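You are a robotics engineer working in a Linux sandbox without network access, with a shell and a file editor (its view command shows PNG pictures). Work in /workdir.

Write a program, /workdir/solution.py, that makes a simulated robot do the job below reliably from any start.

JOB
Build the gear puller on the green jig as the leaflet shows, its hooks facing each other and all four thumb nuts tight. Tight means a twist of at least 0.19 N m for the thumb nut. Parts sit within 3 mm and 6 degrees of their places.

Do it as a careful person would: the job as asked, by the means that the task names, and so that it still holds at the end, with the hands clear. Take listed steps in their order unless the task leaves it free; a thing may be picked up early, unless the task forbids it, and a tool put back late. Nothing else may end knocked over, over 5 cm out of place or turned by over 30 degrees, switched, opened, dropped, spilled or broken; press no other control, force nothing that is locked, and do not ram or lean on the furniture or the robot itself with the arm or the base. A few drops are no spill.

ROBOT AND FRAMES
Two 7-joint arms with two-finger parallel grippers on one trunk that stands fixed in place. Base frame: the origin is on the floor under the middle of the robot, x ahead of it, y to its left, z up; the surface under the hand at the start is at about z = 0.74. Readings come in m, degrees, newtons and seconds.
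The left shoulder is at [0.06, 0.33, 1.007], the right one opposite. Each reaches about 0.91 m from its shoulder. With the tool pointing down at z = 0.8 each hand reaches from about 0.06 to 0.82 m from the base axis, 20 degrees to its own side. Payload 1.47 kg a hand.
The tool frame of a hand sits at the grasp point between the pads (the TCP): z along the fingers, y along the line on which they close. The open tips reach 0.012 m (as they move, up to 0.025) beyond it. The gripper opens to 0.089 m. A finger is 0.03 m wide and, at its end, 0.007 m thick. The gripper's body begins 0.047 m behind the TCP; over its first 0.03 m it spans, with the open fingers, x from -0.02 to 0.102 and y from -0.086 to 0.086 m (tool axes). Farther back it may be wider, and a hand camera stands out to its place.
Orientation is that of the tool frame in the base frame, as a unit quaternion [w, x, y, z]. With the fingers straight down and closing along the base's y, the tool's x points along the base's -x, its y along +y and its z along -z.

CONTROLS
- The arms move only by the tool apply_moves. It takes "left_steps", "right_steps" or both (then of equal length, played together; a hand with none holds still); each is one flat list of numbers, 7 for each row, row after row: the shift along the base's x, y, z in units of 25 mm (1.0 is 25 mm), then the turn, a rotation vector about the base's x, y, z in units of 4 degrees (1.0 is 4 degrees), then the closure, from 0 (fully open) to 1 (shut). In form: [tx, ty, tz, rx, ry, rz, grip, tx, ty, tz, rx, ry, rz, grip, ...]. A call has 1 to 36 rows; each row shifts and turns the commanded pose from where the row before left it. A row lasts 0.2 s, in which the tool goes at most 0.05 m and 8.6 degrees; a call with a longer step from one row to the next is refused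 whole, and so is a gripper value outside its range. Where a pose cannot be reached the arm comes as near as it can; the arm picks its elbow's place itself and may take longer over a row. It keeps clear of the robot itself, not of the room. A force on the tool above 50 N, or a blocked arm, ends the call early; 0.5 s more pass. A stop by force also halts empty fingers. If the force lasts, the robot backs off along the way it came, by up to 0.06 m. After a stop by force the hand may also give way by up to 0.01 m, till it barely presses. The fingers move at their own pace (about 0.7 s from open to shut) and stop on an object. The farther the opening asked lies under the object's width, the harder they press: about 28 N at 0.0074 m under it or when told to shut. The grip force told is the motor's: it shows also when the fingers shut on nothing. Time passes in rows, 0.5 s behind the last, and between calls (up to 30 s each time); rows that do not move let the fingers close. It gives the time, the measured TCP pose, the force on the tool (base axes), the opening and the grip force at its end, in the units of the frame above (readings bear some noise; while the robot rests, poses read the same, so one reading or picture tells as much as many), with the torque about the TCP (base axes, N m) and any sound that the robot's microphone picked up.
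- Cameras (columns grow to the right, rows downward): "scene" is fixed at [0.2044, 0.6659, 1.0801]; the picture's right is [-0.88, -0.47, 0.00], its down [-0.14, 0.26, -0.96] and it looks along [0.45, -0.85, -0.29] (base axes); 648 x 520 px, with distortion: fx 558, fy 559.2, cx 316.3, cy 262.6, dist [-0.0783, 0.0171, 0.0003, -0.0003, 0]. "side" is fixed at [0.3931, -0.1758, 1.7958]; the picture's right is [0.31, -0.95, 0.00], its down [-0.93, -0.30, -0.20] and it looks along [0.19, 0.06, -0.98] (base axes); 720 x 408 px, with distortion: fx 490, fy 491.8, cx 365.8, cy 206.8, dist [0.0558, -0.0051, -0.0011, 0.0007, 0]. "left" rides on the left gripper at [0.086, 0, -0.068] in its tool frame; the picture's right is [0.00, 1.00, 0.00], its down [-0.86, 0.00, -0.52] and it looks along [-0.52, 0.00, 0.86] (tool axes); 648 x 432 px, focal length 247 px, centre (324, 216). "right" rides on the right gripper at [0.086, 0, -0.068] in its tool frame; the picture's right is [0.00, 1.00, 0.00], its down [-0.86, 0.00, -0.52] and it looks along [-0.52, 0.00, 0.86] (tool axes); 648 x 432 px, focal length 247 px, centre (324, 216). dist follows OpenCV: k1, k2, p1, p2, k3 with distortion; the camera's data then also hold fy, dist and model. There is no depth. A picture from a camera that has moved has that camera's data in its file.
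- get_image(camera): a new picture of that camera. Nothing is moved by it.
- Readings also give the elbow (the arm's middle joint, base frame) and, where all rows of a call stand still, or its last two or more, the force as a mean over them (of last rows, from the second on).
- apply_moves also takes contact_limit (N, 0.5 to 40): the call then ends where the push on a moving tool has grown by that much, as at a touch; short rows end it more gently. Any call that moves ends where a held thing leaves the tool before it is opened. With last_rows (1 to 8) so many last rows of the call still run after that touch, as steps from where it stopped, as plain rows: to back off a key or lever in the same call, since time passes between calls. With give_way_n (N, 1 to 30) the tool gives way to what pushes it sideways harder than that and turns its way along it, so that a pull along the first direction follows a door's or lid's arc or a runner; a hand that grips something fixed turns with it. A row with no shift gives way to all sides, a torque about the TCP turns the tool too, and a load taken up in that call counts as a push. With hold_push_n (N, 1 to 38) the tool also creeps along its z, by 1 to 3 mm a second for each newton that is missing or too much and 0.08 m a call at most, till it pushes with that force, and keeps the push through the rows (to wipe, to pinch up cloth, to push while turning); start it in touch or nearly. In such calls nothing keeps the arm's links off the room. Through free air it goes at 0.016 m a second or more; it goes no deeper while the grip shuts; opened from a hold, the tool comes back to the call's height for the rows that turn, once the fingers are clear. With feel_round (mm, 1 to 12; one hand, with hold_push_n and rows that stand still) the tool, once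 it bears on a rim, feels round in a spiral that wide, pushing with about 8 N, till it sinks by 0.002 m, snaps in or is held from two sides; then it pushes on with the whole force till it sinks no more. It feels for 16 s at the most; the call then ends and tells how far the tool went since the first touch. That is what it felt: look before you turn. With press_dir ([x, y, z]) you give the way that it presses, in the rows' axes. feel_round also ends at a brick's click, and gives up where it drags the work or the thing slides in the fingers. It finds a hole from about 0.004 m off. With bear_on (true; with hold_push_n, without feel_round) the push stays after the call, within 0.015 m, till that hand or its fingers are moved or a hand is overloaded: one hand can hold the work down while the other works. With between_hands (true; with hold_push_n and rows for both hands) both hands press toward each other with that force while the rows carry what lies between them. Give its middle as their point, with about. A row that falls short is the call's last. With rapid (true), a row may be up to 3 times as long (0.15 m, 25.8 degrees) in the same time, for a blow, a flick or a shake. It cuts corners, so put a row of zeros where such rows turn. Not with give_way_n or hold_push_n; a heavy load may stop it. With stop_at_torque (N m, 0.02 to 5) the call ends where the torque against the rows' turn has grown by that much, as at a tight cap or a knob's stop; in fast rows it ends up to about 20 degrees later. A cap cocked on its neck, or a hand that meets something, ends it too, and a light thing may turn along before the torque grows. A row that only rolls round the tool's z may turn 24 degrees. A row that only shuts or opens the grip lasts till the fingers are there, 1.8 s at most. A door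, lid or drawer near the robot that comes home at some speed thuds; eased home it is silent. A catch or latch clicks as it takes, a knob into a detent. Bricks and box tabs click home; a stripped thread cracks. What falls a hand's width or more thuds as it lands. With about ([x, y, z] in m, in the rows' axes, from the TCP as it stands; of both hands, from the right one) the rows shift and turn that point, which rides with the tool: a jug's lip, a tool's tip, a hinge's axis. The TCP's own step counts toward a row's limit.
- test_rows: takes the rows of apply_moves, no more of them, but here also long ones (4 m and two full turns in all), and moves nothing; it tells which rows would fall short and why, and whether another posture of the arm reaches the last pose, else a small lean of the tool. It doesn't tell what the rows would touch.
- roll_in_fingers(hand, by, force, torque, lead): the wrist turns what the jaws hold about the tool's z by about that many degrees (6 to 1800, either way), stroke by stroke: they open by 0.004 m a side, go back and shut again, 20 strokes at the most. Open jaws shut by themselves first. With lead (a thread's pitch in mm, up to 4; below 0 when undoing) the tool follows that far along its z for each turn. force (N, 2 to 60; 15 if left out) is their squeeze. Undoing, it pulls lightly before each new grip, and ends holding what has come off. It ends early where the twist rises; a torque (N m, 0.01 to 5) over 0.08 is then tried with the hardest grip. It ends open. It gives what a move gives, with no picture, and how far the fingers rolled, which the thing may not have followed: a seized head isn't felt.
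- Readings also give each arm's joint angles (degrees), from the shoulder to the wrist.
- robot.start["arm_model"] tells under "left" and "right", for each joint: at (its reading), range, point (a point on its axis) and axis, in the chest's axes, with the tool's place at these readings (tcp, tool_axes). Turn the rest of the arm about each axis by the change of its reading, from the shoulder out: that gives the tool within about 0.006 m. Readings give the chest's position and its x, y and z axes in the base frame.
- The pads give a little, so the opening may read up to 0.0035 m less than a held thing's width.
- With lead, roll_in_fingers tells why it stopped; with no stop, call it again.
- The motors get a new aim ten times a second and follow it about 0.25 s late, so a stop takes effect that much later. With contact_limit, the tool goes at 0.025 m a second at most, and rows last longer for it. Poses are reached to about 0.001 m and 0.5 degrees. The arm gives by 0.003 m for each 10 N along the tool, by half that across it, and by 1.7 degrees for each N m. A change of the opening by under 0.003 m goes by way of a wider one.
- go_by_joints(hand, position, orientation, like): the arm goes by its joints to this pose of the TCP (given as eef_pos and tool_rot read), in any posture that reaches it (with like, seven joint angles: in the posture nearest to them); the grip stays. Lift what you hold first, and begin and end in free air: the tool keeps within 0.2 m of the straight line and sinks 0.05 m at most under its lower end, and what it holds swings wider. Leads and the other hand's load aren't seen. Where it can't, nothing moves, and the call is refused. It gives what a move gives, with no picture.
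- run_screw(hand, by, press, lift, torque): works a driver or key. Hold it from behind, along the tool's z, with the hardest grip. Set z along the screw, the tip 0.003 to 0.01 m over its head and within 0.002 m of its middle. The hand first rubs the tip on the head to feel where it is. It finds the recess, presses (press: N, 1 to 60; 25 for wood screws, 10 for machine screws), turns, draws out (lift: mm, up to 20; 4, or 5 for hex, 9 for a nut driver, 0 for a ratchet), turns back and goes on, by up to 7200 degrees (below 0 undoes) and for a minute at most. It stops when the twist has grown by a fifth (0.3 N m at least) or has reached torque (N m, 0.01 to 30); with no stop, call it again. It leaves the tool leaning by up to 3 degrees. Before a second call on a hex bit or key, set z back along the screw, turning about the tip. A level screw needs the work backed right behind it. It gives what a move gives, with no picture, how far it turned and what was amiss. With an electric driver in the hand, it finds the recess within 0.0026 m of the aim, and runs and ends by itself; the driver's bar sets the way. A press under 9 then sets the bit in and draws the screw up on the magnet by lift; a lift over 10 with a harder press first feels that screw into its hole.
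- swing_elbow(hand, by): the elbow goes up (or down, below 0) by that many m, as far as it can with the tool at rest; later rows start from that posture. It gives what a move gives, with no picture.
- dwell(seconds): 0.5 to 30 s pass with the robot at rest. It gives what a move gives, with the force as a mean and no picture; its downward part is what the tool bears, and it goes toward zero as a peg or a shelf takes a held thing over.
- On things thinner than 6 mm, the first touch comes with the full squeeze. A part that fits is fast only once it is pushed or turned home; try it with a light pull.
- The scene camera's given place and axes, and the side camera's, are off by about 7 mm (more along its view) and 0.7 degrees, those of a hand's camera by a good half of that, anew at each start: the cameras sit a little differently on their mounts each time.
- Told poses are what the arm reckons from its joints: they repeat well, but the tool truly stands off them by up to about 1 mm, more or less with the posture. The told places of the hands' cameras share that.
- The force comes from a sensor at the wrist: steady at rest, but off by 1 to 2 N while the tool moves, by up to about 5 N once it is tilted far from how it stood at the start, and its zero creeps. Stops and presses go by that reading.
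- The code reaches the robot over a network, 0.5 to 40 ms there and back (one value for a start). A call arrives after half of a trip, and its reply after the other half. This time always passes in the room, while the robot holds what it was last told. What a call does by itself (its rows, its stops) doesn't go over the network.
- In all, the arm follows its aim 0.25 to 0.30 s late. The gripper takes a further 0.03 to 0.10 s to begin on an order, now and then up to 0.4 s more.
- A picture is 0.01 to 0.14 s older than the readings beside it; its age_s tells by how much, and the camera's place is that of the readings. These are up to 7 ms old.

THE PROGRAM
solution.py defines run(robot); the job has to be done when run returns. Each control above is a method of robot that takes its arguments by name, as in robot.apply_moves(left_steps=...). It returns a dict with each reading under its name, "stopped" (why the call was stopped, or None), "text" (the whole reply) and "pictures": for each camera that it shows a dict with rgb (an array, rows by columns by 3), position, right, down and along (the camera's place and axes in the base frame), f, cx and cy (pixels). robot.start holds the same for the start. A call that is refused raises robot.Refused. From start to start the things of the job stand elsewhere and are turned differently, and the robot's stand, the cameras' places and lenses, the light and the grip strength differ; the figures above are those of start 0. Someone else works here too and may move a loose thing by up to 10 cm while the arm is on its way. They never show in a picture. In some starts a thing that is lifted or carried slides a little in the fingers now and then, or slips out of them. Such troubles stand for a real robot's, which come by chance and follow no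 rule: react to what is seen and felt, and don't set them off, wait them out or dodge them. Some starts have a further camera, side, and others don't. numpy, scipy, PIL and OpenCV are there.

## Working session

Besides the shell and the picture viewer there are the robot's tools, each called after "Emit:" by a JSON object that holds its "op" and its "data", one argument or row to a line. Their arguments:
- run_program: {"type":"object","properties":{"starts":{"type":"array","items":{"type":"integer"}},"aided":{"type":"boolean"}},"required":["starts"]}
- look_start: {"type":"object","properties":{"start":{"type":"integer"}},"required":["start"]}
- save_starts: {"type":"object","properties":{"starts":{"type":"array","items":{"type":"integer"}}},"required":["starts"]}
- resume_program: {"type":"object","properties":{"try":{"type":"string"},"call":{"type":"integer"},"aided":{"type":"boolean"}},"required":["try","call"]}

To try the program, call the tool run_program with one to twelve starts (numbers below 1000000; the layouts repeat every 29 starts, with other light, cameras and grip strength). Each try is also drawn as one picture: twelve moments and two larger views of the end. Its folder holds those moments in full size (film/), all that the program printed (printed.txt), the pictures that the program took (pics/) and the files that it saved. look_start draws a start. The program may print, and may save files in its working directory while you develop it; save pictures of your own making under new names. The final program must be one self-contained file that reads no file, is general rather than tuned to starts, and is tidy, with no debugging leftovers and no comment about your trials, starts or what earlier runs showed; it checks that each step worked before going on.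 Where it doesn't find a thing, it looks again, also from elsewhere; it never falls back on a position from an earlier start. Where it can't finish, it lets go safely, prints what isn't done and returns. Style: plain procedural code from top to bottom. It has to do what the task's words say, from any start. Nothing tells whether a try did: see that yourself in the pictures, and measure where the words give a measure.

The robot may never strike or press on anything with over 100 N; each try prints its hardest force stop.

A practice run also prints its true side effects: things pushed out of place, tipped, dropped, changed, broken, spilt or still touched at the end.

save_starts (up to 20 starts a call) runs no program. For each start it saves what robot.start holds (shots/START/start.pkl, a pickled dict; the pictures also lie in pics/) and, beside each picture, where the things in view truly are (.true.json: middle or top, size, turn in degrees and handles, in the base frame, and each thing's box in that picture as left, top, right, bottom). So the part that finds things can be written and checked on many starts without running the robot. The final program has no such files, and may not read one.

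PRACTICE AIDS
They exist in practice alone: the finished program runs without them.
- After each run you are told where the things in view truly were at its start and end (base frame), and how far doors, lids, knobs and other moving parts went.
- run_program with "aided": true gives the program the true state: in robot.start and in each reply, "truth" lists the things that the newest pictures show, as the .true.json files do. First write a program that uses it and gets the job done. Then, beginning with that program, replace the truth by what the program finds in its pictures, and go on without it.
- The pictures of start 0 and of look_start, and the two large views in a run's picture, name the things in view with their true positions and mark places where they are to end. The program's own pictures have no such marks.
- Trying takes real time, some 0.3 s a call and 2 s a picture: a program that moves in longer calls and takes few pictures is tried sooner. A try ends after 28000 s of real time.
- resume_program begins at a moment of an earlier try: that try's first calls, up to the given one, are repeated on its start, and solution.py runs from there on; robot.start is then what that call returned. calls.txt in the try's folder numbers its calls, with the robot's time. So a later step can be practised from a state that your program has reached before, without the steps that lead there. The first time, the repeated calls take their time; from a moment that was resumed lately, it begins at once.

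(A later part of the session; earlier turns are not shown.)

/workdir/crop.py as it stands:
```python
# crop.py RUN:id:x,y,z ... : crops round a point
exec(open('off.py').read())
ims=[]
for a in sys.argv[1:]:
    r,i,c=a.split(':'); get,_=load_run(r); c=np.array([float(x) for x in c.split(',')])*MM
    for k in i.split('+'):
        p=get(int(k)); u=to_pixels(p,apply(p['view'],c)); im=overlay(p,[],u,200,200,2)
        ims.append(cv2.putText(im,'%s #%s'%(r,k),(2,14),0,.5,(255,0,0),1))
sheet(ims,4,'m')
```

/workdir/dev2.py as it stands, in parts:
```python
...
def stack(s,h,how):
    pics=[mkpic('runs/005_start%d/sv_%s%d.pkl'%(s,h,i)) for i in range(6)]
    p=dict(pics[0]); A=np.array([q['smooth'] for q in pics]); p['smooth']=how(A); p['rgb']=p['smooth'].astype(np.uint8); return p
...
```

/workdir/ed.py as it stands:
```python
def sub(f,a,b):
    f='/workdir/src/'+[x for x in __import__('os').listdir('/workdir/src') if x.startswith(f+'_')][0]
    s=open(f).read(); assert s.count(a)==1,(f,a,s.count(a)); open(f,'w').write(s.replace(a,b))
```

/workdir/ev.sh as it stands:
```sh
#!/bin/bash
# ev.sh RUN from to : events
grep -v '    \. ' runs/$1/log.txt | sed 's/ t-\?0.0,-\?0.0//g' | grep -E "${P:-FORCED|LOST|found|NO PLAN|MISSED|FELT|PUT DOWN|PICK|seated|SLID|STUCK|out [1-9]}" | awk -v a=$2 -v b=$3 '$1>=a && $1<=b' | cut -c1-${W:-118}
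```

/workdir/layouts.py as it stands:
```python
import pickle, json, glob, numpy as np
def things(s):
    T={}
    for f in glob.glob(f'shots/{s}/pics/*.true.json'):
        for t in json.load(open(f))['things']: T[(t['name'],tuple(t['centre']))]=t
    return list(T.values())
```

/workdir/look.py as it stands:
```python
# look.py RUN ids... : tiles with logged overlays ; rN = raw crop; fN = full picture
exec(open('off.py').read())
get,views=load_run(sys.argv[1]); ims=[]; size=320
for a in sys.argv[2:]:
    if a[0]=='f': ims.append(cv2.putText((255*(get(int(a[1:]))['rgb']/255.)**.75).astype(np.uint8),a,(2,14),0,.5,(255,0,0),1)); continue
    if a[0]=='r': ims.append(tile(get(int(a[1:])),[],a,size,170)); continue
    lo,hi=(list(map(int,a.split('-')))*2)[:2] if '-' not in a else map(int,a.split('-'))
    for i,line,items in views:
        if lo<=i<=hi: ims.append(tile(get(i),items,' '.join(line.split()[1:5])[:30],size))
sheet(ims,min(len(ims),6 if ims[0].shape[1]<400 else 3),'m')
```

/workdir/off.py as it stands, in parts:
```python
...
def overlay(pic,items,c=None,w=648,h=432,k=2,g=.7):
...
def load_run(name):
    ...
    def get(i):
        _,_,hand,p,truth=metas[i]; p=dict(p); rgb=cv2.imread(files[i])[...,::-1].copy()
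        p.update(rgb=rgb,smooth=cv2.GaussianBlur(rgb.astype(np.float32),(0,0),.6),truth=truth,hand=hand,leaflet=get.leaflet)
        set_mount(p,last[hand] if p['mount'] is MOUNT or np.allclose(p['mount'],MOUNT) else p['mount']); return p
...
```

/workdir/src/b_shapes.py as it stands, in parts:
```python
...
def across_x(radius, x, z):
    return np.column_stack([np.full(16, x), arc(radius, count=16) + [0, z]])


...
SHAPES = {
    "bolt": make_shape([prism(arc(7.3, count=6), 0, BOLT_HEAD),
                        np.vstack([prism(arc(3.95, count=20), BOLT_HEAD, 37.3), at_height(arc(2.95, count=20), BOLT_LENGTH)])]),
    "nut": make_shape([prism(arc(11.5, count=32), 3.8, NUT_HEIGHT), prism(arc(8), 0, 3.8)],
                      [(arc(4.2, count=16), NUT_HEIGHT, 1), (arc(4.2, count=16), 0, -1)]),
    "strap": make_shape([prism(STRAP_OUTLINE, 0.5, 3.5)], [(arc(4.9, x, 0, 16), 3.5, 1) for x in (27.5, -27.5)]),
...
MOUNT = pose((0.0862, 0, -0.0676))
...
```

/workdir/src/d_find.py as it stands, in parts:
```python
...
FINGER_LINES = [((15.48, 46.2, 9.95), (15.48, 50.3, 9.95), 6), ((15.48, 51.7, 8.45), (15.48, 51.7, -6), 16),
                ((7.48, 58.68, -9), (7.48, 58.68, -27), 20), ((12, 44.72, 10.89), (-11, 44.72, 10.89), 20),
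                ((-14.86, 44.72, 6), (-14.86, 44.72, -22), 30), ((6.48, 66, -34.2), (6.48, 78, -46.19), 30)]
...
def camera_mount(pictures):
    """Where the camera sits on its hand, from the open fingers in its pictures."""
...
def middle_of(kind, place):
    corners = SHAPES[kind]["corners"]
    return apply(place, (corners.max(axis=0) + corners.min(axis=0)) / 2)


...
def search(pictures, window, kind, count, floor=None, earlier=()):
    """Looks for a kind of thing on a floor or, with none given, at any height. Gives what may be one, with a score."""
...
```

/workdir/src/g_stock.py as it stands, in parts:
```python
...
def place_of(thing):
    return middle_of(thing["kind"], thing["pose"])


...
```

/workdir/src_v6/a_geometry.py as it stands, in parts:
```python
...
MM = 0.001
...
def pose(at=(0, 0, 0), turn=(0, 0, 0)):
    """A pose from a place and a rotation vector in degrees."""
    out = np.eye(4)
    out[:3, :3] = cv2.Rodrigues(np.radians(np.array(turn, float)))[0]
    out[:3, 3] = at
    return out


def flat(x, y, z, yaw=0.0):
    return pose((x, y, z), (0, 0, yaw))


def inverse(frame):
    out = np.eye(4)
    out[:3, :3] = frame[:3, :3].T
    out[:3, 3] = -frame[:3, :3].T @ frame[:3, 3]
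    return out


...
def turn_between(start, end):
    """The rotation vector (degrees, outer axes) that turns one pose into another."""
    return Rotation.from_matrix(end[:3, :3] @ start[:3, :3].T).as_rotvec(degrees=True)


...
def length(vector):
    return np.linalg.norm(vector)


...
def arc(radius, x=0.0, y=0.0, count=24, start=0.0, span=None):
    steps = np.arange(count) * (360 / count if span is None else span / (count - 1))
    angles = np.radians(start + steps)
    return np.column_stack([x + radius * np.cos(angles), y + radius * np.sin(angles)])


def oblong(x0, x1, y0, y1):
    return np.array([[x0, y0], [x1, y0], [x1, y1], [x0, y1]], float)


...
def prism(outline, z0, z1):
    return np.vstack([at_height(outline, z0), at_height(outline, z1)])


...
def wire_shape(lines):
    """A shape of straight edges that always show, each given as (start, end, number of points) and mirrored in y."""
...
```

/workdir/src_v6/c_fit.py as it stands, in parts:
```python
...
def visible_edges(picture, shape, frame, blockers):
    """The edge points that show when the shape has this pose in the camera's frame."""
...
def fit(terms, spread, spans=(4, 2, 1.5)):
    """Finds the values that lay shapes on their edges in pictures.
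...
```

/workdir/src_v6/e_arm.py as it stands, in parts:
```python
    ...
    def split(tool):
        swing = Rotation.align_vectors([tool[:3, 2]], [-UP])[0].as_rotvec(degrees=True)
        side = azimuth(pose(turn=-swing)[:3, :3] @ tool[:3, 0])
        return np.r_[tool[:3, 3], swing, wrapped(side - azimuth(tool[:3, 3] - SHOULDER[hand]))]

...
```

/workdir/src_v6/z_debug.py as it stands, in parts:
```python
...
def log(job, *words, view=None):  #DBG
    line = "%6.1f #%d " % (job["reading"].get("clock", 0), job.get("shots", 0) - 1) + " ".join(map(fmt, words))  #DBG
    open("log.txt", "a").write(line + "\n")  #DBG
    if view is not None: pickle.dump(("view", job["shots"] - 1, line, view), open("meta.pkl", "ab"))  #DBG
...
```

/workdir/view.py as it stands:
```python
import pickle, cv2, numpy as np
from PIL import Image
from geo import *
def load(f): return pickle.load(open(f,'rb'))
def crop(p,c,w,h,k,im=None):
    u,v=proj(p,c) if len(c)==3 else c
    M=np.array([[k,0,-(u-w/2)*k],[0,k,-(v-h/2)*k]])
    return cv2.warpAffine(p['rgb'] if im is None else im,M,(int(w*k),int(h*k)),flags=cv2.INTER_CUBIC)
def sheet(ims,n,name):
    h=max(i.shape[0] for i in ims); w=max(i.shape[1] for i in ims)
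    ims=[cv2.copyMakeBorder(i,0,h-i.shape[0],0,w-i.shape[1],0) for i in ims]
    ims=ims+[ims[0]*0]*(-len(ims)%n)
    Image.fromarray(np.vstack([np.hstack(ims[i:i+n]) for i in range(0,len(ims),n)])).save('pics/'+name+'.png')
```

```bash
cd /workdir && sort -g -k6,6 o1.txt | awk 'NR<16 || NR%12==0'
```

```text
1.01 1.00 1.17 1.31 -0.004 0.03 021_start48 234 check 0.51
1.77 1.32 0.06 0.09 -0.056 0.04 021_start53 278 check 0.36
0.80 0.46 1.01 0.60 0.016 0.07 017_start0 50 check 0.41
1.11 1.01 1.35 1.36 0.004 0.08 017_start19 54 check 0.54
0.78 0.62 1.13 1.16 0.002 0.10 015_start16 36 seated 0.42
0.79 0.70 1.01 0.75 0.009 0.10 017_start0 46 check 0.40
0.58 0.64 0.66 0.81 0.009 0.11 014_start17 30 check 0.56
-0.15 0.07 0.16 0.68 0.018 0.12 014_start13 46 check 0.51
1.08 1.01 1.37 1.38 0.010 0.12 020_start106 30 check 0.58
1.09 0.97 1.28 1.34 0.014 0.12 021_start52 208 check 0.55
0.57 0.82 0.90 0.97 0.035 0.13 017_start8 49 seated 0.41
1.30 0.78 1.25 0.85 0.019 0.13 019_start46 76 check 0.35
0.97 0.72 1.23 1.04 0.008 0.14 017_start1 71 seated 0.41
1.15 0.91 1.50 1.28 0.004 0.14 020_start107 68 seated 0.36
1.54 1.53 0.01 -0.05 0.029 0.14 019_start44 38 seated 0.49
1.18 1.21 1.34 1.51 0.029 0.17 015_start23 31 check 0.60
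0.09 0.22 0.56 1.12 0.021 0.20 014_start13 50 check 0.57
1.04 1.41 1.18 1.63 0.040 0.21 020_start102 44 check 0.56
0.69 0.42 1.01 1.06 0.048 0.23 019_start33 30 check 0.66
0.92 1.13 1.26 1.30 0.028 0.24 015_start22 32 seated 0.49
1.28 1.64 1.52 1.86 0.022 0.25 014_start6 38 check 0.60
0.43 0.26 0.94 1.19 0.054 0.27 020_start103 45 check 0.61
1.27 0.91 1.54 1.17 0.059 0.27 021_start49 128 seated 0.45
1.36 1.16 1.57 1.56 0.054 0.28 019_start42 50 check 0.61
1.09 0.55 1.10 0.61 0.081 0.30 017_start0 38 check 0.66
0.58 0.20 0.94 0.99 0.070 0.31 019_start38 30 check 0.64
1.19 1.24 1.42 1.55 0.064 0.32 015_start5 30 check 0.59
1.10 1.09 1.19 1.19 0.107 0.37 021_start58 71 check 0.68
```

```bash
cd /workdir && grep -h -E "check (left|right) leg" runs/01[4579]_start*/log.txt runs/02*_start*/log.txt | python3 -c "
import sys,re,numpy as np
m=[]
for l in sys.stdin:
    v=eval(re.search(r'\[.*?\]',l).group()); 
    if max(v)>.34: m.append((round(abs(v[0]-v[1]),2),v,l.split()[3]))
m.sort(); print(len(m)); print(m[:12]); print(np.percentile([x[0] for x in m],[5,25,50,75]))"
```

```text
171
[(0.01, [0.42, 0.41, 0.37, 0.37], 'left'), (0.01, [0.53, 0.54, 0.4, 0.4], 'right'), (0.02, [0.48, 0.5, 0.37, 0.39], 'right'), (0.02, [0.58, 0.56, 0.42, 0.4], 'left'), (0.03, [0.48, 0.45, 0.29, 0.29], 'left'), (0.03, [0.52, 0.55, 0.43, 0.48], 'right'), (0.04, [0.35, 0.31, 0.27, 0.27], 'left'), (0.04, [0.46, 0.42, 0.32, 0.28], 'left'), (0.04, [0.46, 0.42, 0.35, 0.3], 'left'), (0.04, [0.5, 0.54, 0.35, 0.36], 'right'), (0.04, [0.5, 0.54, 0.38, 0.39], 'right'), (0.05, [0.44, 0.39, 0.34, 0.31], 'left')]
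[0.04 0.09 0.12 0.14]
```

```bash
cd /workdir && python3 - <<'E'
from ed import sub
sub('b','''def across_x(radius, x, z):
    return np.column_stack([np.full(16, x), arc(radius, count=16) + [0, z]])
''','''def across_x(radius, x, z, count=16):
    return np.column_stack([np.full(count, x), arc(radius, count=count) + [0, z]])
''')
sub('b','''                        prism(oblong(52.2, 65.7, -6.6, 6.6), 1.4, 14.6)],''','''                        np.vstack([across_x(7.5, 52.2, 8, 6), across_x(7.5, 65.7, 8, 6)])],''')
sub('d','''def best_of(fits):''','''def other_way(kind, place):
    """The kind and the pose of a yoke with its spindle the other way round, or of a leg with its hook on the other side."""
    return (kind, place @ flat(0, 0, 0, 180)) if kind == "yoke" else (MIRRORED[kind], place)


def looks_reversed(picture, kind, place):
    """Whether the ends of a yoke's spindle, or a leg's hook, fit better the other way."""
    def found(kind, place):
        shape = SHAPES[kind]
        ends = {**shape, "weight": shape["weight"] * (np.abs(shape["points"][:, 0]) > (0.045 if kind == "yoke" else 0.08))}
        term = (picture, ends, lambda v: picture["view"] @ place @ flat(*v), [picture["fingers"]])
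        return fit([term], (0.3 * MM, 0.3 * MM, 0.1 * MM, 0.2), (2, 1.5))[1][0]

    return kind in ("yoke", *MIRRORED) and found(*other_way(kind, place)) > found(kind, place) + 0.03


def best_of(fits):''')
sub('b','''SHAPES.update({kind''','''MIRRORED = {"left leg": "right leg", "right leg": "left leg"}
SHAPES.update({kind''')
E
cat > ytest.py <<'E'
exec(open('off.py').read())
import glob,os
def found(picture,kind, place):
    shape = SHAPES[kind]
    ends = {**shape, "weight": shape["weight"] * (np.abs(shape["points"][:, 0]) > (0.045 if kind == "yoke" else 0.08))}
    term = (picture, ends, lambda v: picture["view"] @ place @ flat(*v), [picture["fingers"]])
    sh=visible_edges(picture,ends,picture['view']@place,[picture['fingers']])
    return fit([term], (0.3 * MM, 0.3 * MM, 0.1 * MM, 0.2), (2, 1.5))[1][0], ends['weight'][sh].sum()
for d in sorted(glob.glob('runs/01[4579]_start*')+glob.glob('runs/02*_start*')):
    r=d.split('/')[1]
    try: get,views=load_run(r)
    except Exception as e: continue
    for i,line,items in views:
        w=line.split(); k,place=items[0]
        if w[2] in('check','seated') and k in ('yoke',*MIRRORED) and float(w[3+len(k.split())])>.34:
            p=get(i)
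            (a,na),(b,nb)=found(p,k,place),found(p,*other_way(k,place))
            print('%.2f %.2f %.2f %d %d'%(a-b,a,b,na,nb),r,i,w[2],k,flush=True)
E
python3 ytest.py > o1.txt 2>&1; sort -g o1.txt | head -30; for k in "check yoke" "seated yoke" "check.*leg" "seated.*leg"; do grep -E "$k" o1.txt | sort -g | awk '{a[NR]=$1} END{print NR, a[int(NR*.05)+1], a[int(NR/4)], a[int(NR/2)]}'; done
```

```text
-0.29 0.22 0.51 116 127 021_start51 113 check yoke
-0.28 0.22 0.50 116 129 021_start51 115 seated yoke
0.03 0.21 0.18 39 67 019_start36 162 seated left leg
0.03 0.24 0.21 128 116 021_start48 234 check yoke
0.07 0.19 0.13 127 118 021_start53 278 check yoke
0.09 0.28 0.19 127 117 015_start16 36 seated yoke
0.10 0.30 0.20 128 116 017_start19 54 check yoke
0.11 0.27 0.16 128 116 014_start17 30 check yoke
0.12 0.26 0.14 127 116 017_start1 71 seated yoke
0.12 0.30 0.17 128 116 019_start46 76 check yoke
0.12 0.31 0.19 128 116 021_start52 208 check yoke
0.13 0.28 0.16 129 116 020_start107 68 seated yoke
0.13 0.32 0.19 129 116 019_start32 52 check yoke
0.13 0.34 0.21 127 116 014_start13 46 check yoke
0.13 0.34 0.22 127 116 020_start106 30 check yoke
0.13 0.36 0.24 112 115 019_start46 71 check yoke
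0.14 0.33 0.19 127 116 021_start47 84 check yoke
0.14 0.39 0.25 127 116 017_start0 46 check yoke
0.14 0.41 0.26 127 116 017_start0 50 check yoke
0.14 0.41 0.27 115 118 019_start44 38 seated yoke
0.15 0.32 0.17 127 116 019_start34 38 check yoke
0.15 0.33 0.18 128 116 021_start48 241 seated yoke
0.15 0.34 0.19 127 116 021_start58 77 seated yoke
0.15 0.37 0.22 67 61 021_start49 193 check right leg
0.15 0.38 0.23 127 117 017_start8 47 check yoke
0.16 0.33 0.17 112 115 019_start46 57 check yoke
0.16 0.33 0.17 85 89 019_start44 42 check right leg
0.16 0.35 0.19 129 116 019_start32 54 seated yoke
0.16 0.36 0.20 129 116 017_start27 53 seated yoke
0.17 0.40 0.23 112 115 021_start52 215 check yoke
107 0.12 0.21 0.26
63 0.13 0.18 0.23
171 0.26 0.55 0.63
125 0.39 0.49 0.54
```

```bash
cd /workdir && python3 - <<'E'
from ed import sub
sub('h','''    part.update(kind=kind, pose=place)
    return kind == old["kind"] and length(place_of(part) - place_of(old)) < 4 * MM
''','''    if looks_reversed(picture, kind, place):
        log(job, "REVERSED")  #DBG
        part["kind"], part["pose"] = other_way(kind, place)
        return False
    part.update(kind=kind, pose=place)
    return kind == old["kind"] and length(place_of(part) - place_of(old)) < 4 * MM
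''')
sub('i','''    return found > least and length(middle_of(part["kind"], place) - place_of(part)) < 3 * MM
''','''    is_there = found > least and length(middle_of(part["kind"], place) - place_of(part)) < 3 * MM
    return is_there and not looks_reversed(picture, part["kind"], place)
''')
E
W=150 ./ev.sh 021_start50 0 1500 | head -120
```

```text
  61.8 #11 found right leg 0.649 (792.8 -328.7 740.0 y-89.9)
  61.8 #11 found left leg 0.547 (698.0 -181.4 740.0 y35.4)
  61.8 #11 found nut 0.743 (607.1 -284.3 740.0 y0.2)
  61.8 #11 found nut 0.654 (560.0 -117.8 740.0 y-0.1)
  61.8 #11 found nut 0.646 (577.5 -165.8 740.0 y0.1)
  61.8 #11 found nut 0.546 (401.5 -2.2 740.0 y-0.1)
  61.8 #11 found strap 0.475 (792.1 -298.5 755.0 y87.8)
 127.8 #23 found lying bolt 0.44 (764.8 -18.5 738.0 y57.5 t-21.5,13.4)
 257.7 #45 found yoke 0.567 (741.8 -46.6 740.0 y55.7)
 257.7 #45 found bolt 0.476 (592.8 91.5 740.0 y21.4)
 257.7 #45 found strap 0.446 (733.8 246.6 755.0 y92.8)
 257.7 #45 found bolt 0.423 (400.8 155.5 740.0 y-18.3)
 257.7 #45 found lying bolt 0.397 (833.2 -105.9 749.6 y96.9 t-18.1,-20.0)
 257.7 #45 PICK bolt left True 0.116 (400.8 155.5 785.8 y-18.3) 0.02 0.021
 322.5 #47 FELT ['clock: 322.5', "left joints allow a turn about the tool's z of: [190.0, -200.0]", 'the left tool went since the first touch: [0.0019
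 328.0 #47 FORCED DROP bolt 6 10 (639.6 17.7 845.5 y-51.4 t0.0,-0.3)
 328.9 #47 LOST bolt
 342.7 #50 found bolt 0.644 (768.2 83.9 744.9 y-2.5 t0.5,-1.8)
 342.7 #50 PICK bolt left False 29.5 (764.0 83.9 789.3 y-17.9 t-16.6,3.6) 0.02 0.016
 580.8 #92 found lying bolt 0.403 (660.2 22.2 748.8 y178.7 t5.1,-6.0)
 580.8 #92 PICK lying bolt left False 65 (662.6 21.7 775.2 y-91.3 t5.2,0.0) 0.0513 0.001
 616.3 #93 PICK lying bolt left False 65 (662.5 17.2 775.2 y-92.0 t5.2,-0.0) 0.0513 0.001
 624.5 #94 PUT DOWN lying bolt (534.2 145.8 740.0 y-150.0) (533.2 147.6 767.4 y-60.0 t-3.0,5.2)
 633.9 #94 PICK lying bolt left True 23.1 (523.6 139.6 770.2 y-150.0 t-27.3,-15.4) 0.02 0.001
 689.9 #102 found bolt 0.484 (565.1 202.5 740.0 y56.5)
 689.9 #102 PICK bolt left True 0.133 (565.1 202.5 785.8 y-3.5) 0.02 0.021
 699.8 #103 PICK bolt left True 0.158 (592.8 91.5 785.8 y-23.6) 0.02 0.021
 712.5 #104 FORCED DROP bolt 7 9 (638.6 19.0 805.9 y-32.5 t-0.2,0.1)
 713.5 #104 LOST bolt
 728.7 #107 found bolt 0.641 (768.0 83.9 744.2 y0.1 t0.7,-1.7)
 728.7 #107 PICK bolt left False 29.6 (763.9 83.9 788.6 y-15.4 t-16.7,3.0) 0.02 0.016
 751.6 #111 found lying bolt 0.527 (682.5 17.7 736.1 y-73.7 t3.3,0.4)
 751.6 #111 PICK bolt left True 0.223 (566.1 198.3 785.8 y-10.8) 0.02 0.021
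 789.6 #113 FELT ['clock: 789.6', "left joints allow a turn about the tool's z of: [190.0, -200.0]", 'the left tool went since the first touch: [-0.00
 815.7 #114 FELT ['clock: 815.7', "left joints allow a turn about the tool's z of: [230.0, -160.0]", 'the left tool went since the first touch: [-0.00
 821.3 #114 FORCED DROP bolt 6 10 (639.6 18.3 846.1 y-19.8 t-0.4,-0.2)
 822.3 #114 LOST bolt
 932.8 #133 found bolt 0.607 (768.8 84.2 743.6 y15.9 t0.1,-1.9)
 932.8 #133 PICK bolt left False 29.6 (764.2 84.0 788.0 y-14.6 t-17.3,2.5) 0.02 0.016
 999.0 #141 found lying bolt 0.467 (656.2 10.7 755.0 y-32.7)
 999.0 #141 PICK lying bolt left False 51 (659.6 8.5 780.8 y-32.7) 0.02 0.001
1015.0 #142 MISSED 0
1017.3 #142 PICK lying bolt right False 55.2 (661.4 8.0 780.8 y144.7) 0.02 0.001
1266.5 #184 found bolt 0.61 (767.9 83.2 744.8 y-0.1 t0.6,-1.7)
1266.5 #184 PICK bolt left False 29.6 (763.8 83.1 789.3 y-15.6 t-16.7,3.0) 0.02 0.016
1305.6 #185 PUT DOWN bolt (574.3 126.3 740.0 y-30.0) (570.1 128.5 784.3 y-22.6 t-15.9,7.1)
1315.0 #185 PICK bolt left True 0.109 (574.3 126.3 785.8 y-30.0) 0.02 0.021
1347.8 #187 FELT ['clock: 1347.8', "left joints allow a turn about the tool's z of: [170.0, -220.0]", 'the left tool went since the first touch: [0.00
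1353.4 #187 FORCED DROP bolt 7 13 (639.1 16.2 845.0 y-18.4 t0.0,0.1)
1354.3 #187 LOST bolt
```

```bash
cd /workdir && grep -v '    \. ' runs/021_start50/log.txt | head -5; for r in runs/01[4579]_start* runs/02*_start*; do grep -H mount $r/log.txt; done | sed 's/runs.//; s/.log.txt.*mount//' | sort -g -k3,3 | head -14; python3 look.py 021_start50 f6 f7 f8 f9 f10 f11
```

```text
  33.7 #5 mount right 0.94 [5.7 1.9 4.7]
  61.8 #11 mount left 0.457 [-2.7 -0.05 -1.7]
  61.8 #11 jig 0.541 (574.8 -14.8 752.0 y0.0 t0.0,0.0) leaflet (833.3 -16.6 740.0 y0.0 t0.0,0.0)
  61.8 #11 found right leg 0.649 (792.8 -328.7 740.0 y-89.9 t0.0,0.0)
  61.8 #11 found left leg 0.547 (698.0 -181.4 740.0 y35.4 t0.0,0.0)
014_start13  HT nut -0.1 -0.2 18.0 0 -19
014_start13  HT nut -0.5 -0.0 20.1 0 -32
014_start13  HT nut -1.2 -0.3 24.3 0 85
014_start13  HT nut 0.2 -0.2 20.2 0 12
014_start13  HT nut 0.2 -0.3 20.3 0 -32
014_start13  HT nut 0.3 -0.0 23.6 0 86
014_start13  HT nut 0.5 -0.1 20.4 0 12
014_start13  HT nut 0.5 -0.2 21.2 0 82
014_start13  HT nut 0.9 -0.2 18.9 0 6
014_start13  HT nut 2.2 -0.3 20.4 0 59
014_start13  HT nut 2.6 -0.4 20.4 0 56
014_start13  HT nut 3.3 -0.1 18.0 0 50
014_start15   HT nut -0.4 1.1 24.5 0 163
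014_start15   HT nut -0.9 1.2 27.0 0 149
```

View /workdir/pics/m.png

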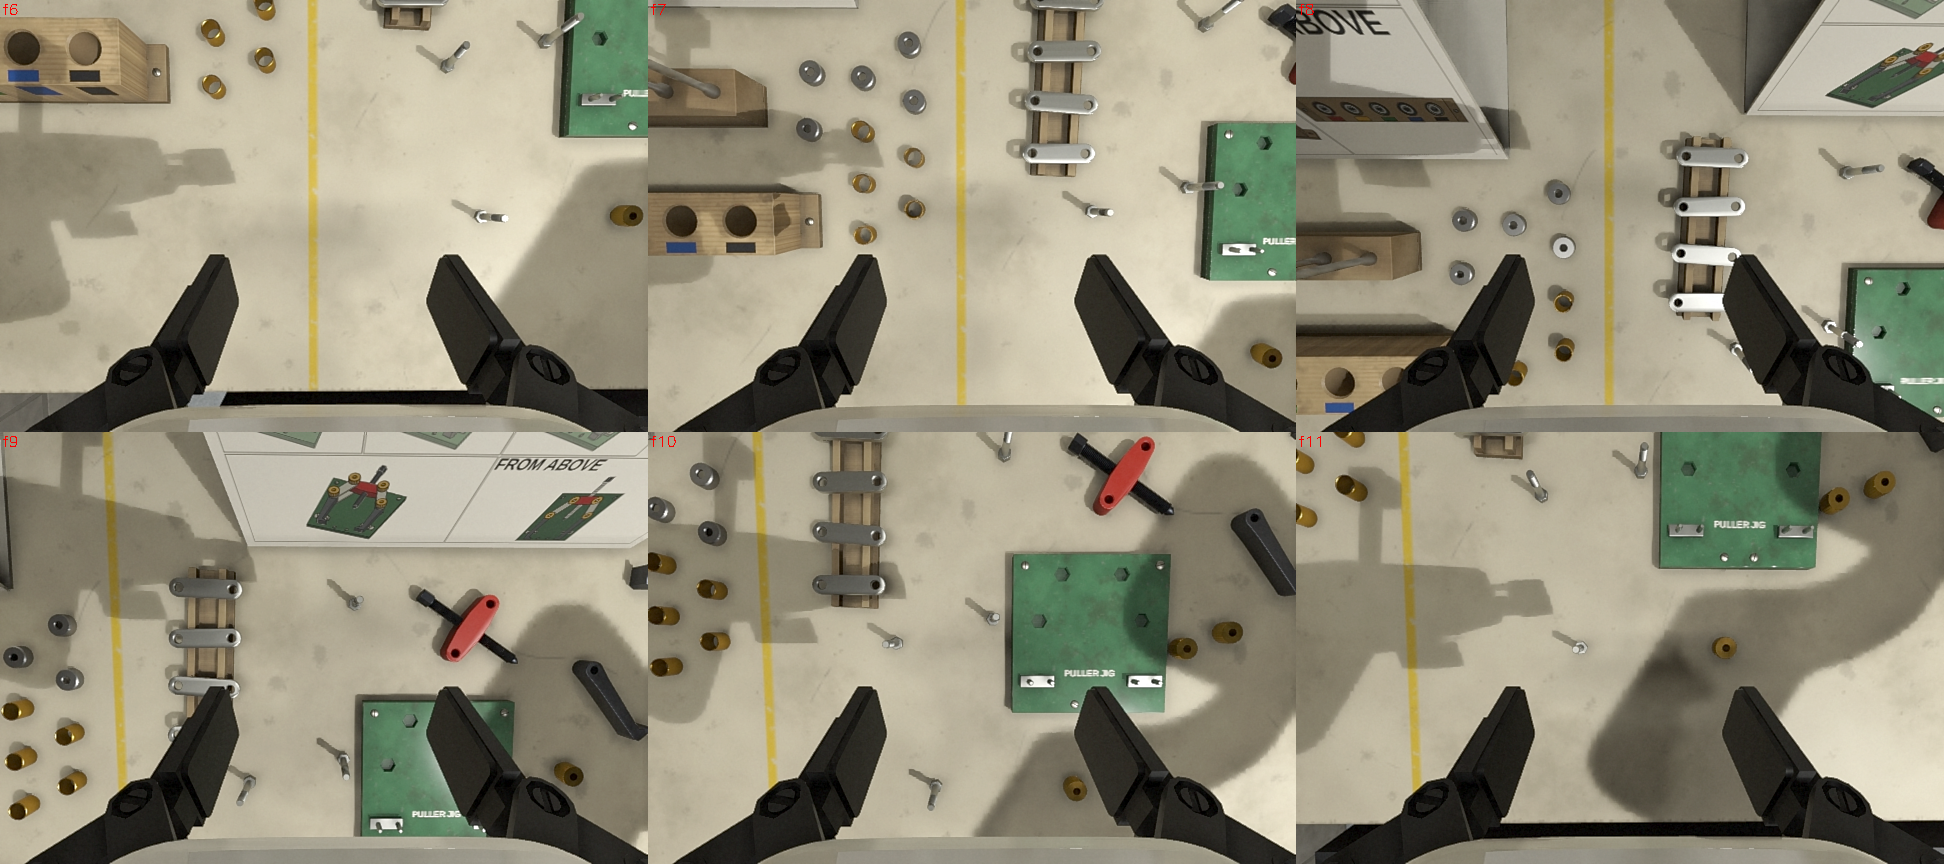

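```bash
cd /workdir && for r in runs/01[4579]_start* runs/02*_start*; do grep -H -E " mount (left|right)" $r/log.txt; done | sed 's/runs.//; s/.log.txt.*mount//' | sort -g -k3,3 | awk 'NR<12 || NR%15==0'; cat > mtest.py <<'E'
exec(open('off.py').read())
get,_=load_run(sys.argv[1]); P=[get(i) for i in (range(6,12) if sys.argv[2]=='left' else range(6))]
m,f=camera_mount(P); print(f,(inverse(MOUNT)@m)[:3,3]/MM,turn_between(MOUNT,m))
st=np.array([p['smooth'] for p in P]); e=wire_shape(FINGER_LINES)
sheet([overlay({**P[0],'rgb':st.max(0)},[(e,inverse(T),[])],(324,320),400,220,2,.5) for T in (MOUNT,m)],2,'m')
E
python3 mtest.py 021_start50 left
```

```text
021_start50 left 0.457 [-2.7 -0.05 -1.7]
020_start107 left 0.793 [2.2 1.9 1.1]
020_start105 right 0.813 [1.9 -1.2 1.1]
021_start58 left 0.819 [4.2 1.1 -7.3]
021_start52 left 0.821 [2.1 1.4 5.9]
015_start5 left 0.822 [-1.1 2.3 -6.7]
019_start34 right 0.831 [-1.2 -3.0 -7.4]
017_start12 right 0.847 [-1.5 -0.22 -5.4]
014_start17 right 0.848 [-3.4 -0.76 -7.2]
019_start42 right 0.863 [-2.8 3.2 0.41]
021_start49 left 0.863 [3.4 4.6 1.8]
019_start43 right 0.869 [0.02 -3.2 4.9]
021_start49 right 0.906 [0.69 -1.9 5.6]
015_start10 right 0.919 [-1.2 -2.7 -0.31]
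019_start45 right 0.928 [3.6 0.25 2.0]
021_start47 left 0.935 [-2.4 2.1 -6.3]
015_start23 right 0.943 [4.4 -0.58 3.1]
017_start6 left 0.948 [-1.1 -1.9 0.28]
019_start32 right 0.952 [-1.4 4.2 3.0]
021_start55 left 0.956 [-1.1 -3.4 -0.03]
0.45698866490060397 [-2.74 -0.05 -1.71] [ 1.54 -0.65 -0.95]
```

View /workdir/pics/m.png

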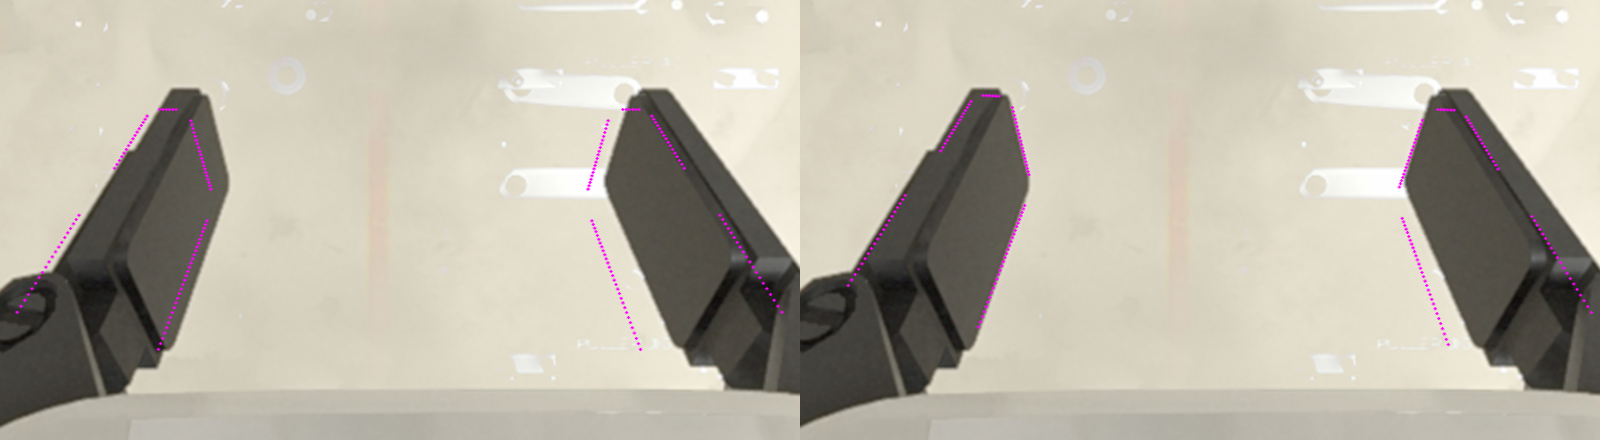

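```bash
cd /workdir && python3 - <<'E'
from ed import sub
sub('d','''    stack = np.array([picture["smooth"] for picture in pictures])
    mount, edges = MOUNT, wire_shape(FINGER_LINES)
    for blend, spans in ((stack.max(axis=0), (30, 24, 16, 10, 6, 4)), (stack.mean(axis=0), (3, 2, 1.5))):
        term = ({**pictures[0], "smooth": blend}, edges, lambda v: inverse(mount @ pose(v[:3], v[3:])), [])
        values, found, _ = fit([term], [6 * MM] * 3 + [0.5] * 3, spans)
        mount = mount @ pose(values[:3], values[3:])
    return mount, found[0]
''','''    stack, edges = np.array([picture["smooth"] for picture in pictures]), wire_shape(FINGER_LINES)
    stages = (stack.max(axis=0), (30, 24, 16, 10, 6, 4)), (stack.mean(axis=0), (3, 2, 1.5))

    def fit_from(mount):
        for blend, spans in stages:
            term = ({**pictures[0], "smooth": blend}, edges, lambda v: inverse(mount @ pose(v[:3], v[3:])), [])
            values, found, _ = fit([term], [6 * MM] * 3 + [0.5] * 3, spans)
            mount = mount @ pose(values[:3], values[3:])
        return mount, found[0]

    return best_of(fit_from(MOUNT @ pose(shift)) for shift in product((0, 6 * MM, -6 * MM), repeat=3))
''')
E
cat > mtest.py <<'E'
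exec(open('off.py').read())
import glob
for d in sorted(glob.glob('runs/01[4579]_start*')+glob.glob('runs/02*_start*'))[int(sys.argv[1])::2]:
    r=d.split('/')[1]
    try: get,_=load_run(r)
    except Exception: continue
    old=[float(l.split()[4]) for l in open(d+'/log.txt') if ' mount right' in l or ' mount left' in l]
    for k,ids in enumerate((range(6),range(6,12))):
        if len(old)<2: continue
        P=[get(i) for i in ids]; t=time.time(); m,f=camera_mount(P); o=P[0]['mount']
        print('%.3f %.3f'%(old[k],f),r,k,'moved %.2f mm %.2f deg'%(length((m-o)[:3,3])/MM,length(turn_between(o,m))),(inverse(MOUNT)@m)[:3,3]/MM,'%.2f deg'%length(turn_between(MOUNT,m)),'%.1fs'%(time.time()-t),flush=True)
E
python3 mtest.py 0 > o1.txt & python3 mtest.py 1 > o2.txt; wait; cat o1.txt o2.txt | sort -g | head -14; echo; cat o1.txt o2.txt | sort -g -r -k6,6 | head -12; cat o1.txt o2.txt | wc -l
```

```text
0.457 0.951 021_start50 1 moved 5.97 mm 2.20 deg [-5.39  4.94  0.21] 0.57 deg 1.1s
0.793 0.797 020_start107 1 moved 0.04 mm 0.02 deg [2.13 1.94 1.1 ] 0.32 deg 1.0s
0.813 0.816 020_start105 0 moved 0.02 mm 0.01 deg [ 1.94 -1.24  1.05] 0.49 deg 0.7s
0.819 0.821 021_start58 1 moved 0.01 mm 0.00 deg [ 4.15  1.05 -7.28] 0.22 deg 0.8s
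0.821 0.824 021_start52 1 moved 0.01 mm 0.00 deg [2.09 1.4  5.87] 0.08 deg 0.9s
0.822 0.823 015_start5 1 moved 0.03 mm 0.01 deg [-1.03  2.34 -6.7 ] 0.60 deg 1.2s
0.831 0.833 019_start34 0 moved 0.04 mm 0.02 deg [-1.15 -3.03 -7.4 ] 0.23 deg 0.7s
0.847 0.849 017_start12 0 moved 0.03 mm 0.01 deg [-1.5  -0.22 -5.36] 0.48 deg 0.7s
0.848 0.849 014_start17 0 moved 0.01 mm 0.01 deg [-3.4  -0.76 -7.22] 0.54 deg 1.0s
0.863 0.865 021_start49 1 moved 0.02 mm 0.01 deg [3.43 4.6  1.85] 0.35 deg 0.8s
0.863 0.866 019_start42 0 moved 0.01 mm 0.00 deg [-2.8   3.22  0.4 ] 0.56 deg 0.7s
0.865 0.868 021_start56 0 moved 0.02 mm 0.01 deg [5.96 0.94 1.55] 0.39 deg 0.7s
0.866 0.867 019_start46 1 moved 0.03 mm 0.01 deg [ 2.79 -1.64 -7.64] 0.22 deg 0.7s
0.869 0.872 019_start43 0 moved 0.02 mm 0.01 deg [ 0.03 -3.16  4.94] 0.35 deg 0.6s

0.457 0.951 021_start50 1 moved 5.97 mm 2.20 deg [-5.39  4.94  0.21] 0.57 deg 1.1s
0.929 0.931 017_start0 0 moved 0.07 mm 0.03 deg [-0.43  3.1  -7.2 ] 0.23 deg 0.7s
0.910 0.911 021_start51 1 moved 0.04 mm 0.02 deg [-0.44  4.47 -7.96] 0.58 deg 0.9s
0.831 0.833 019_start34 0 moved 0.04 mm 0.02 deg [-1.15 -3.03 -7.4 ] 0.23 deg 0.7s
0.793 0.797 020_start107 1 moved 0.04 mm 0.02 deg [2.13 1.94 1.1 ] 0.32 deg 1.0s
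0.958 0.958 021_start48 1 moved 0.03 mm 0.01 deg [-3.98  0.56 13.06] 0.92 deg 0.7s
0.957 0.958 014_start15 0 moved 0.03 mm 0.01 deg [-1.2  -0.25 -1.57] 0.11 deg 1.2s
0.954 0.955 017_start18 1 moved 0.03 mm 0.01 deg [ 0.69 -1.9   5.88] 0.31 deg 0.6s
0.949 0.950 017_start1 1 moved 0.03 mm 0.01 deg [-1.46 -2.43  7.12] 0.66 deg 0.7s
0.935 0.935 014_start7 1 moved 0.03 mm 0.01 deg [ 1.7  -3.15 -1.78] 0.36 deg 1.0s
0.929 0.929 019_start44 1 moved 0.03 mm 0.01 deg [-5.14 -2.09 -0.99] 0.44 deg 0.8s
0.928 0.929 021_start54 1 moved 0.03 mm 0.01 deg [ 3.54  4.17 -4.17] 0.11 deg 0.8s
144
```

```bash
cd /workdir; for s in 49 54 57; do echo == $s; P="FORCED|LOST|found|NO PLAN|MISSED|PUT DOWN|PICK|STUCK|   not|check " W=135 ./ev.sh 021_start$s 0 99999 | awk '{a[NR]=$0; if($0~/FORCED|LOST/) last=NR} END{for(i=last-2;i<=NR && i<last+22;i++) print a[i]}'; done
```

```text
== 49
1545.2 #185 check left leg 0.456 [0.46, 0.41, 0.32, 0.35] (475.6 20.3 740.0 y-28.7) was left leg (476.2 20.8 740.0 y-28.2)
1555.5 #185 FORCED DROP left leg 7 10 (548.6 91.8 837.8 y-1.8 t-0.1,-0.1)
1556.4 #185 LOST left leg
1575.8 #188    not right leg 0.506 (554.5 163.4 740.0 y26.3) True
1575.8 #188    not hook-up leg 0.449 (475.0 126.1 742.8 y-155.3 t2.1,6.3) True
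1575.8 #188    not left leg 0.437 (554.3 163.3 740.0 y26.5) True
1610.7 #192 found right leg 0.576 (554.4 163.6 740.0 y26.1)
1610.7 #192    not left leg 0.463 (651.2 -31.5 749.7 y1.9 t0.1,-57.4) True
1610.7 #192 PICK right leg left True 10.7 (532.8 153.1 767.0 y26.1) 0.028 0.002
1633.4 #193 check right leg 0.413 [0.46, 0.41, 0.31, 0.34] (554.1 163.0 740.0 y26.0) was right leg (554.4 163.6 740.0 y26.1)
1656.9 #193 PUT DOWN left leg (430.1 -18.9 740.0 y30.0) (376.4 -49.9 765.2 y30.0)
1667.6 #193 PICK left leg right True 2.74 (394.6 -39.4 767.0 y30.0) 0.027 0.002
1670.5 #194 check left leg 0.647 [0.65, 0.5, 0.43, 0.38] (431.3 -19.8 740.0 y30.5) was left leg (430.1 -18.9 740.0 y30.0)
1689.0 #196 NO PLAN
1707.0 #199    not right leg 0.565 (803.5 -24.2 740.0 y-88.1) True
1707.0 #199    not hook-up leg 0.43 (801.9 -25.3 741.3 y-92.7 t-1.7,7.6) False
1707.0 #199    not left leg 0.49 (803.5 -23.9 740.0 y-88.1) True
1731.7 #203 found right leg 0.61 (803.5 -24.4 740.0 y-88.0)
1731.7 #203 NO PLAN
1758.8 #206    not hook-up leg 0.429 (802.1 -25.2 741.2 y-92.4 t-1.7,6.9) False
1758.8 #206    not hook-up leg 0.427 (792.9 -17.7 778.2 y-97.6 t-12.9,27.5) True
1758.8 #206    not right leg 0.567 (803.4 -23.9 740.0 y-88.1) True
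1758.8 #206    not left leg 0.487 (803.4 -23.7 740.0 y-88.1) True
1784.6 #210    not right leg 0.6 (803.5 -24.3 740.0 y-88.2) True
== 54
 217.3 #30 PUT DOWN bolt (674.3 -205.8 740.0 y30.0) (670.1 -208.3 784.2 y30.8 t-15.4,-9.1)
 220.8 #30 FORCED DROP bolt 6 14 (676.3 -123.6 844.9 y31.4 t-15.4,-9.4)
 221.9 #30 LOST bolt
 238.7 #33 found bolt 0.655 (685.7 -66.9 752.0 y34.6)
 256.9 #36 PICK bolt right True 0.165 (685.7 -66.9 797.8 y34.6) 0.02 0.021
 262.3 #37 check bolt 0.778 [0.78, 0.77, 0.77, 0.31] (686.0 -66.2 752.0 y34.7) was bolt (685.7 -66.9 752.0 y34.6)
 304.6 #42 NO PLAN
 322.1 #45    not lying bolt 0.526 (754.8 162.4 740.0 y38.5) True
 322.1 #45    not lying bolt 0.424 (653.0 200.3 782.6 y-82.1 t25.5,5.1) False
 339.4 #49    not bolt 0.459 (626.9 7.2 752.0 y36.2) False
 339.4 #49    not lying bolt 0.526 (754.8 162.4 740.0 y38.5) True
 339.4 #49    not lying bolt 0.505 (755.1 162.3 740.0 y38.2) True
 339.4 #49    not lying bolt 0.424 (653.0 200.3 782.6 y-82.1 t25.5,5.1) False
 339.4 #49    not bolt 0.422 (793.8 178.1 773.9 y40.1 t-21.3,-5.6) False
 410.7 #61    not bolt 0.459 (626.9 7.2 752.0 y36.2) False
 410.7 #61 found lying bolt 0.526 (754.8 162.4 740.0 y38.5)
 410.7 #61    not lying bolt 0.424 (653.0 200.3 782.6 y-82.1 t25.5,5.1) False
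 410.7 #61    not bolt 0.422 (793.8 178.1 773.9 y40.1 t-21.3,-5.6) False
 410.7 #61 NO PLAN
 449.1 #64    not lying bolt 0.53 (755.0 162.4 740.0 y38.6) True
 466.8 #68    not bolt 0.432 (627.2 13.3 776.6 y2.0 t-2.2,0.9) False
 466.8 #68    not bolt 0.432 (792.9 176.7 776.3 y12.5 t-19.7,-3.0) False
 466.8 #68    not lying bolt 0.53 (755.0 162.4 740.0 y38.6) True
 466.8 #68    not lying bolt 0.505 (755.0 162.3 740.0 y38.3) True
== 57
 629.6 #63 check strap 0.565 [0.57] (540.2 95.8 740.0 y131.9) was strap (540.3 95.9 740.0 y132.0)
 641.8 #63 FORCED DROP strap 6 10 (615.4 -20.5 825.5 y-25.9 t0.2,0.1)
 642.8 #63 LOST strap
 665.0 #66    not strap 0.432 (586.6 30.4 752.9 y4.1 t-10.1,-20.7) True
 687.0 #70 found strap 0.566 (585.7 33.7 746.8 y8.0 t5.0,-38.4)
 687.0 #70    not strap 0.432 (586.6 30.4 752.9 y4.1 t-10.1,-20.7) False
 707.1 #73 PICK strap right False 109 (588.0 33.2 768.3 y85.2 t5.0,-38.4) 0.08 0.0002
 713.4 #74 check strap 0.727 [0.73] (585.8 33.4 746.8 y7.9 t5.0,-38.4) was strap (585.7 33.7 746.8 y8.0 t5.0,-38.4)
 721.8 #74 MISSED 0
 742.5 #77 PICK strap right False 121 (588.2 32.9 768.3 y85.2 t5.0,-38.4) 0.08 0.0002
 751.9 #78 check strap 0.162 [0.16] (577.2 33.6 746.8 y3.0 t1.9,-38.8) was strap (585.8 33.4 746.8 y7.9 t5.0,-38.4)
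 772.1 #81    not strap 0.684 (560.2 29.2 741.8 y-0.3 t-0.1,9.4) False
 794.5 #85    not strap 0.684 (560.2 29.2 741.8 y-0.3 t-0.1,9.4) False
 794.5 #85    not strap 0.55 (560.0 29.6 740.0 y-0.4) False
 861.0 #97    not strap 0.684 (560.2 29.2 741.8 y-0.3 t-0.1,9.4) False
 861.0 #97    not strap 0.532 (560.2 29.1 740.0 y-0.2) False
 861.0 #97    not strap 0.55 (560.0 29.6 740.0 y-0.4) False
 965.5 #119    not strap 0.684 (560.2 29.2 741.8 y-0.3 t-0.1,9.4) False
 965.5 #119    not strap 0.574 (560.3 29.4 741.0 y0.1 t0.3,12.4) False
 965.5 #119    not strap 0.532 (560.2 29.1 740.0 y-0.2) False
 965.5 #119    not strap 0.55 (560.0 29.6 740.0 y-0.4) False
 996.4 #122 PICK strap left True 3.94 (561.7 241.7 780.2 y-88.3) 0.032 0.0002
1009.2 #123 check strap 0.562 [0.56] (562.2 242.0 755.0 y91.4) was strap (561.7 241.7 755.0 y91.7)
1030.9 #125 PICK strap left True 1.63 (613.6 240.4 780.2 y-91.6) 0.032 0.0002
```

```bash
cd /workdir && for s in 49 54 57; do grep -m1 leaflet runs/021_start$s/log.txt; done; grep -E "found right leg|FORCED DROP.*leg|check right leg" runs/021_start49/log.txt | head -5 | cut -c1-150; P="FORCED|LOST|found|NO PLAN|MISSED|PUT DOWN|PICK|STUCK" W=135 ./ev.sh 021_start54 0 300 | head -30;  python3 crop.py 021_start49:198+203:803,0,750 021_start54:44+48:755,162,745 021_start57:73+79+80+81:560,29,745
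```

```text
  60.5 #11 jig 0.616 (575.3 34.8 752.0 y-0.2 t0.0,0.0) leaflet (822.1 -19.0 740.0 y1.5 t0.0,0.0)
  61.6 #11 jig 0.712 (674.6 -65.2 752.0 y0.0 t0.0,0.0) leaflet (906.2 21.3 740.0 y-3.0 t0.0,0.0)
  61.1 #11 jig 0.769 (574.6 -64.7 752.0 y-0.0 t0.0,0.0) leaflet (828.7 -72.1 740.0 y1.0 t0.0,0.0)
  60.5 #11 found right leg 0.737 (708.1 -266.3 740.0 y-4.4 t0.0,0.0)
1121.2 #139 found right leg 0.699 (708.1 -266.4 740.0 y-4.3 t0.0,0.0)
1227.5 #155 found right leg 0.592 (803.6 -23.8 740.0 y-88.1 t0.0,0.0)
1265.6 #156 check right leg 0.706 [0.55, 0.71, 0.38, 0.39] (708.3 -266.3 740.0 y-4.3 t0.0,0.0) was right leg (708.1 -266.4 740.0 y-4.3 t0.0,0.0)
1465.2 #177 FORCED DROP left leg 4 11 (473.5 64.4 838.7 y-14.6 t0.1,0.1)
  61.6 #11 found yoke 0.732 (794.9 74.9 740.0 y10.5)
  61.6 #11 found left leg 0.757 (790.5 -230.4 740.0 y23.4)
  61.6 #11 found right leg 0.752 (658.9 -393.0 740.0 y53.1)
  61.6 #11 found nut 0.785 (524.7 -218.1 740.0 y0.2)
  61.6 #11 found nut 0.783 (557.1 -298.6 740.0 y0.1)
  61.6 #11 found nut 0.764 (781.4 -67.8 740.0 y0.4)
  61.6 #11 found nut 0.762 (607.6 -201.8 740.0 y-0.5)
  61.6 #11 found strap 0.622 (690.1 200.4 755.0 y92.0)
  61.6 #11 found strap 0.609 (638.3 196.9 755.0 y95.9)
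  61.6 #11 found strap 0.597 (794.0 208.0 755.0 y94.3)
  61.6 #11 found strap 0.59 (742.2 204.2 755.0 y97.1)
  61.6 #11 found bolt 0.672 (729.6 270.0 740.0 y4.6)
  61.6 #11 found bolt 0.648 (679.3 280.1 740.0 y39.5)
  61.6 #11 found bolt 0.645 (516.3 33.3 740.0 y46.3)
  61.6 #11 found bolt 0.595 (770.5 -20.3 740.0 y33.7)
  61.6 #11 PICK bolt left True 4.65 (724.8 269.6 784.3 y4.6 t-17.9,-1.4) 0.02 0.016
  90.0 #12 FORCED DROP bolt 8 17 (730.6 78.6 845.4 y-15.9 t-16.6,4.6)
  91.7 #12 LOST bolt
 120.3 #19 found lying bolt 0.498 (754.5 162.4 740.0 y38.5)
 120.3 #19 PICK bolt left True 4.68 (674.5 280.5 784.3 y-5.5 t-17.9,1.7) 0.02 0.016
 140.2 #20 FORCED DROP bolt 10 17 (723.9 26.4 844.8 y-20.6 t-16.7,5.8)
 141.1 #20 LOST bolt
 152.1 #23 found bolt 0.558 (719.2 79.0 740.0 y30.3)
 152.1 #23 PICK bolt left True 4.64 (715.0 81.4 784.3 y-29.7 t-15.6,8.8) 0.02 0.016
 176.6 #26 PICK bolt right True 4.63 (514.8 32.4 787.3 y31.3 t-5.1,-3.1) 0.02 0.021
 203.3 #29 PICK bolt right True 4.67 (766.5 -23.0 784.3 y33.7 t-14.9,-9.9) 0.02 0.016
 216.4 #30 FORCED DROP bolt 7 9 (685.2 -12.5 805.1 y31.0 t-15.3,-9.3)
 217.3 #30 PUT DOWN bolt (674.3 -205.8 740.0 y30.0) (670.1 -208.3 784.2 y30.8 t-15.4,-9.1)
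 220.8 #30 FORCED DROP bolt 6 14 (676.3 -123.6 844.9 y31.4 t-15.4,-9.4)
 221.9 #30 LOST bolt
```

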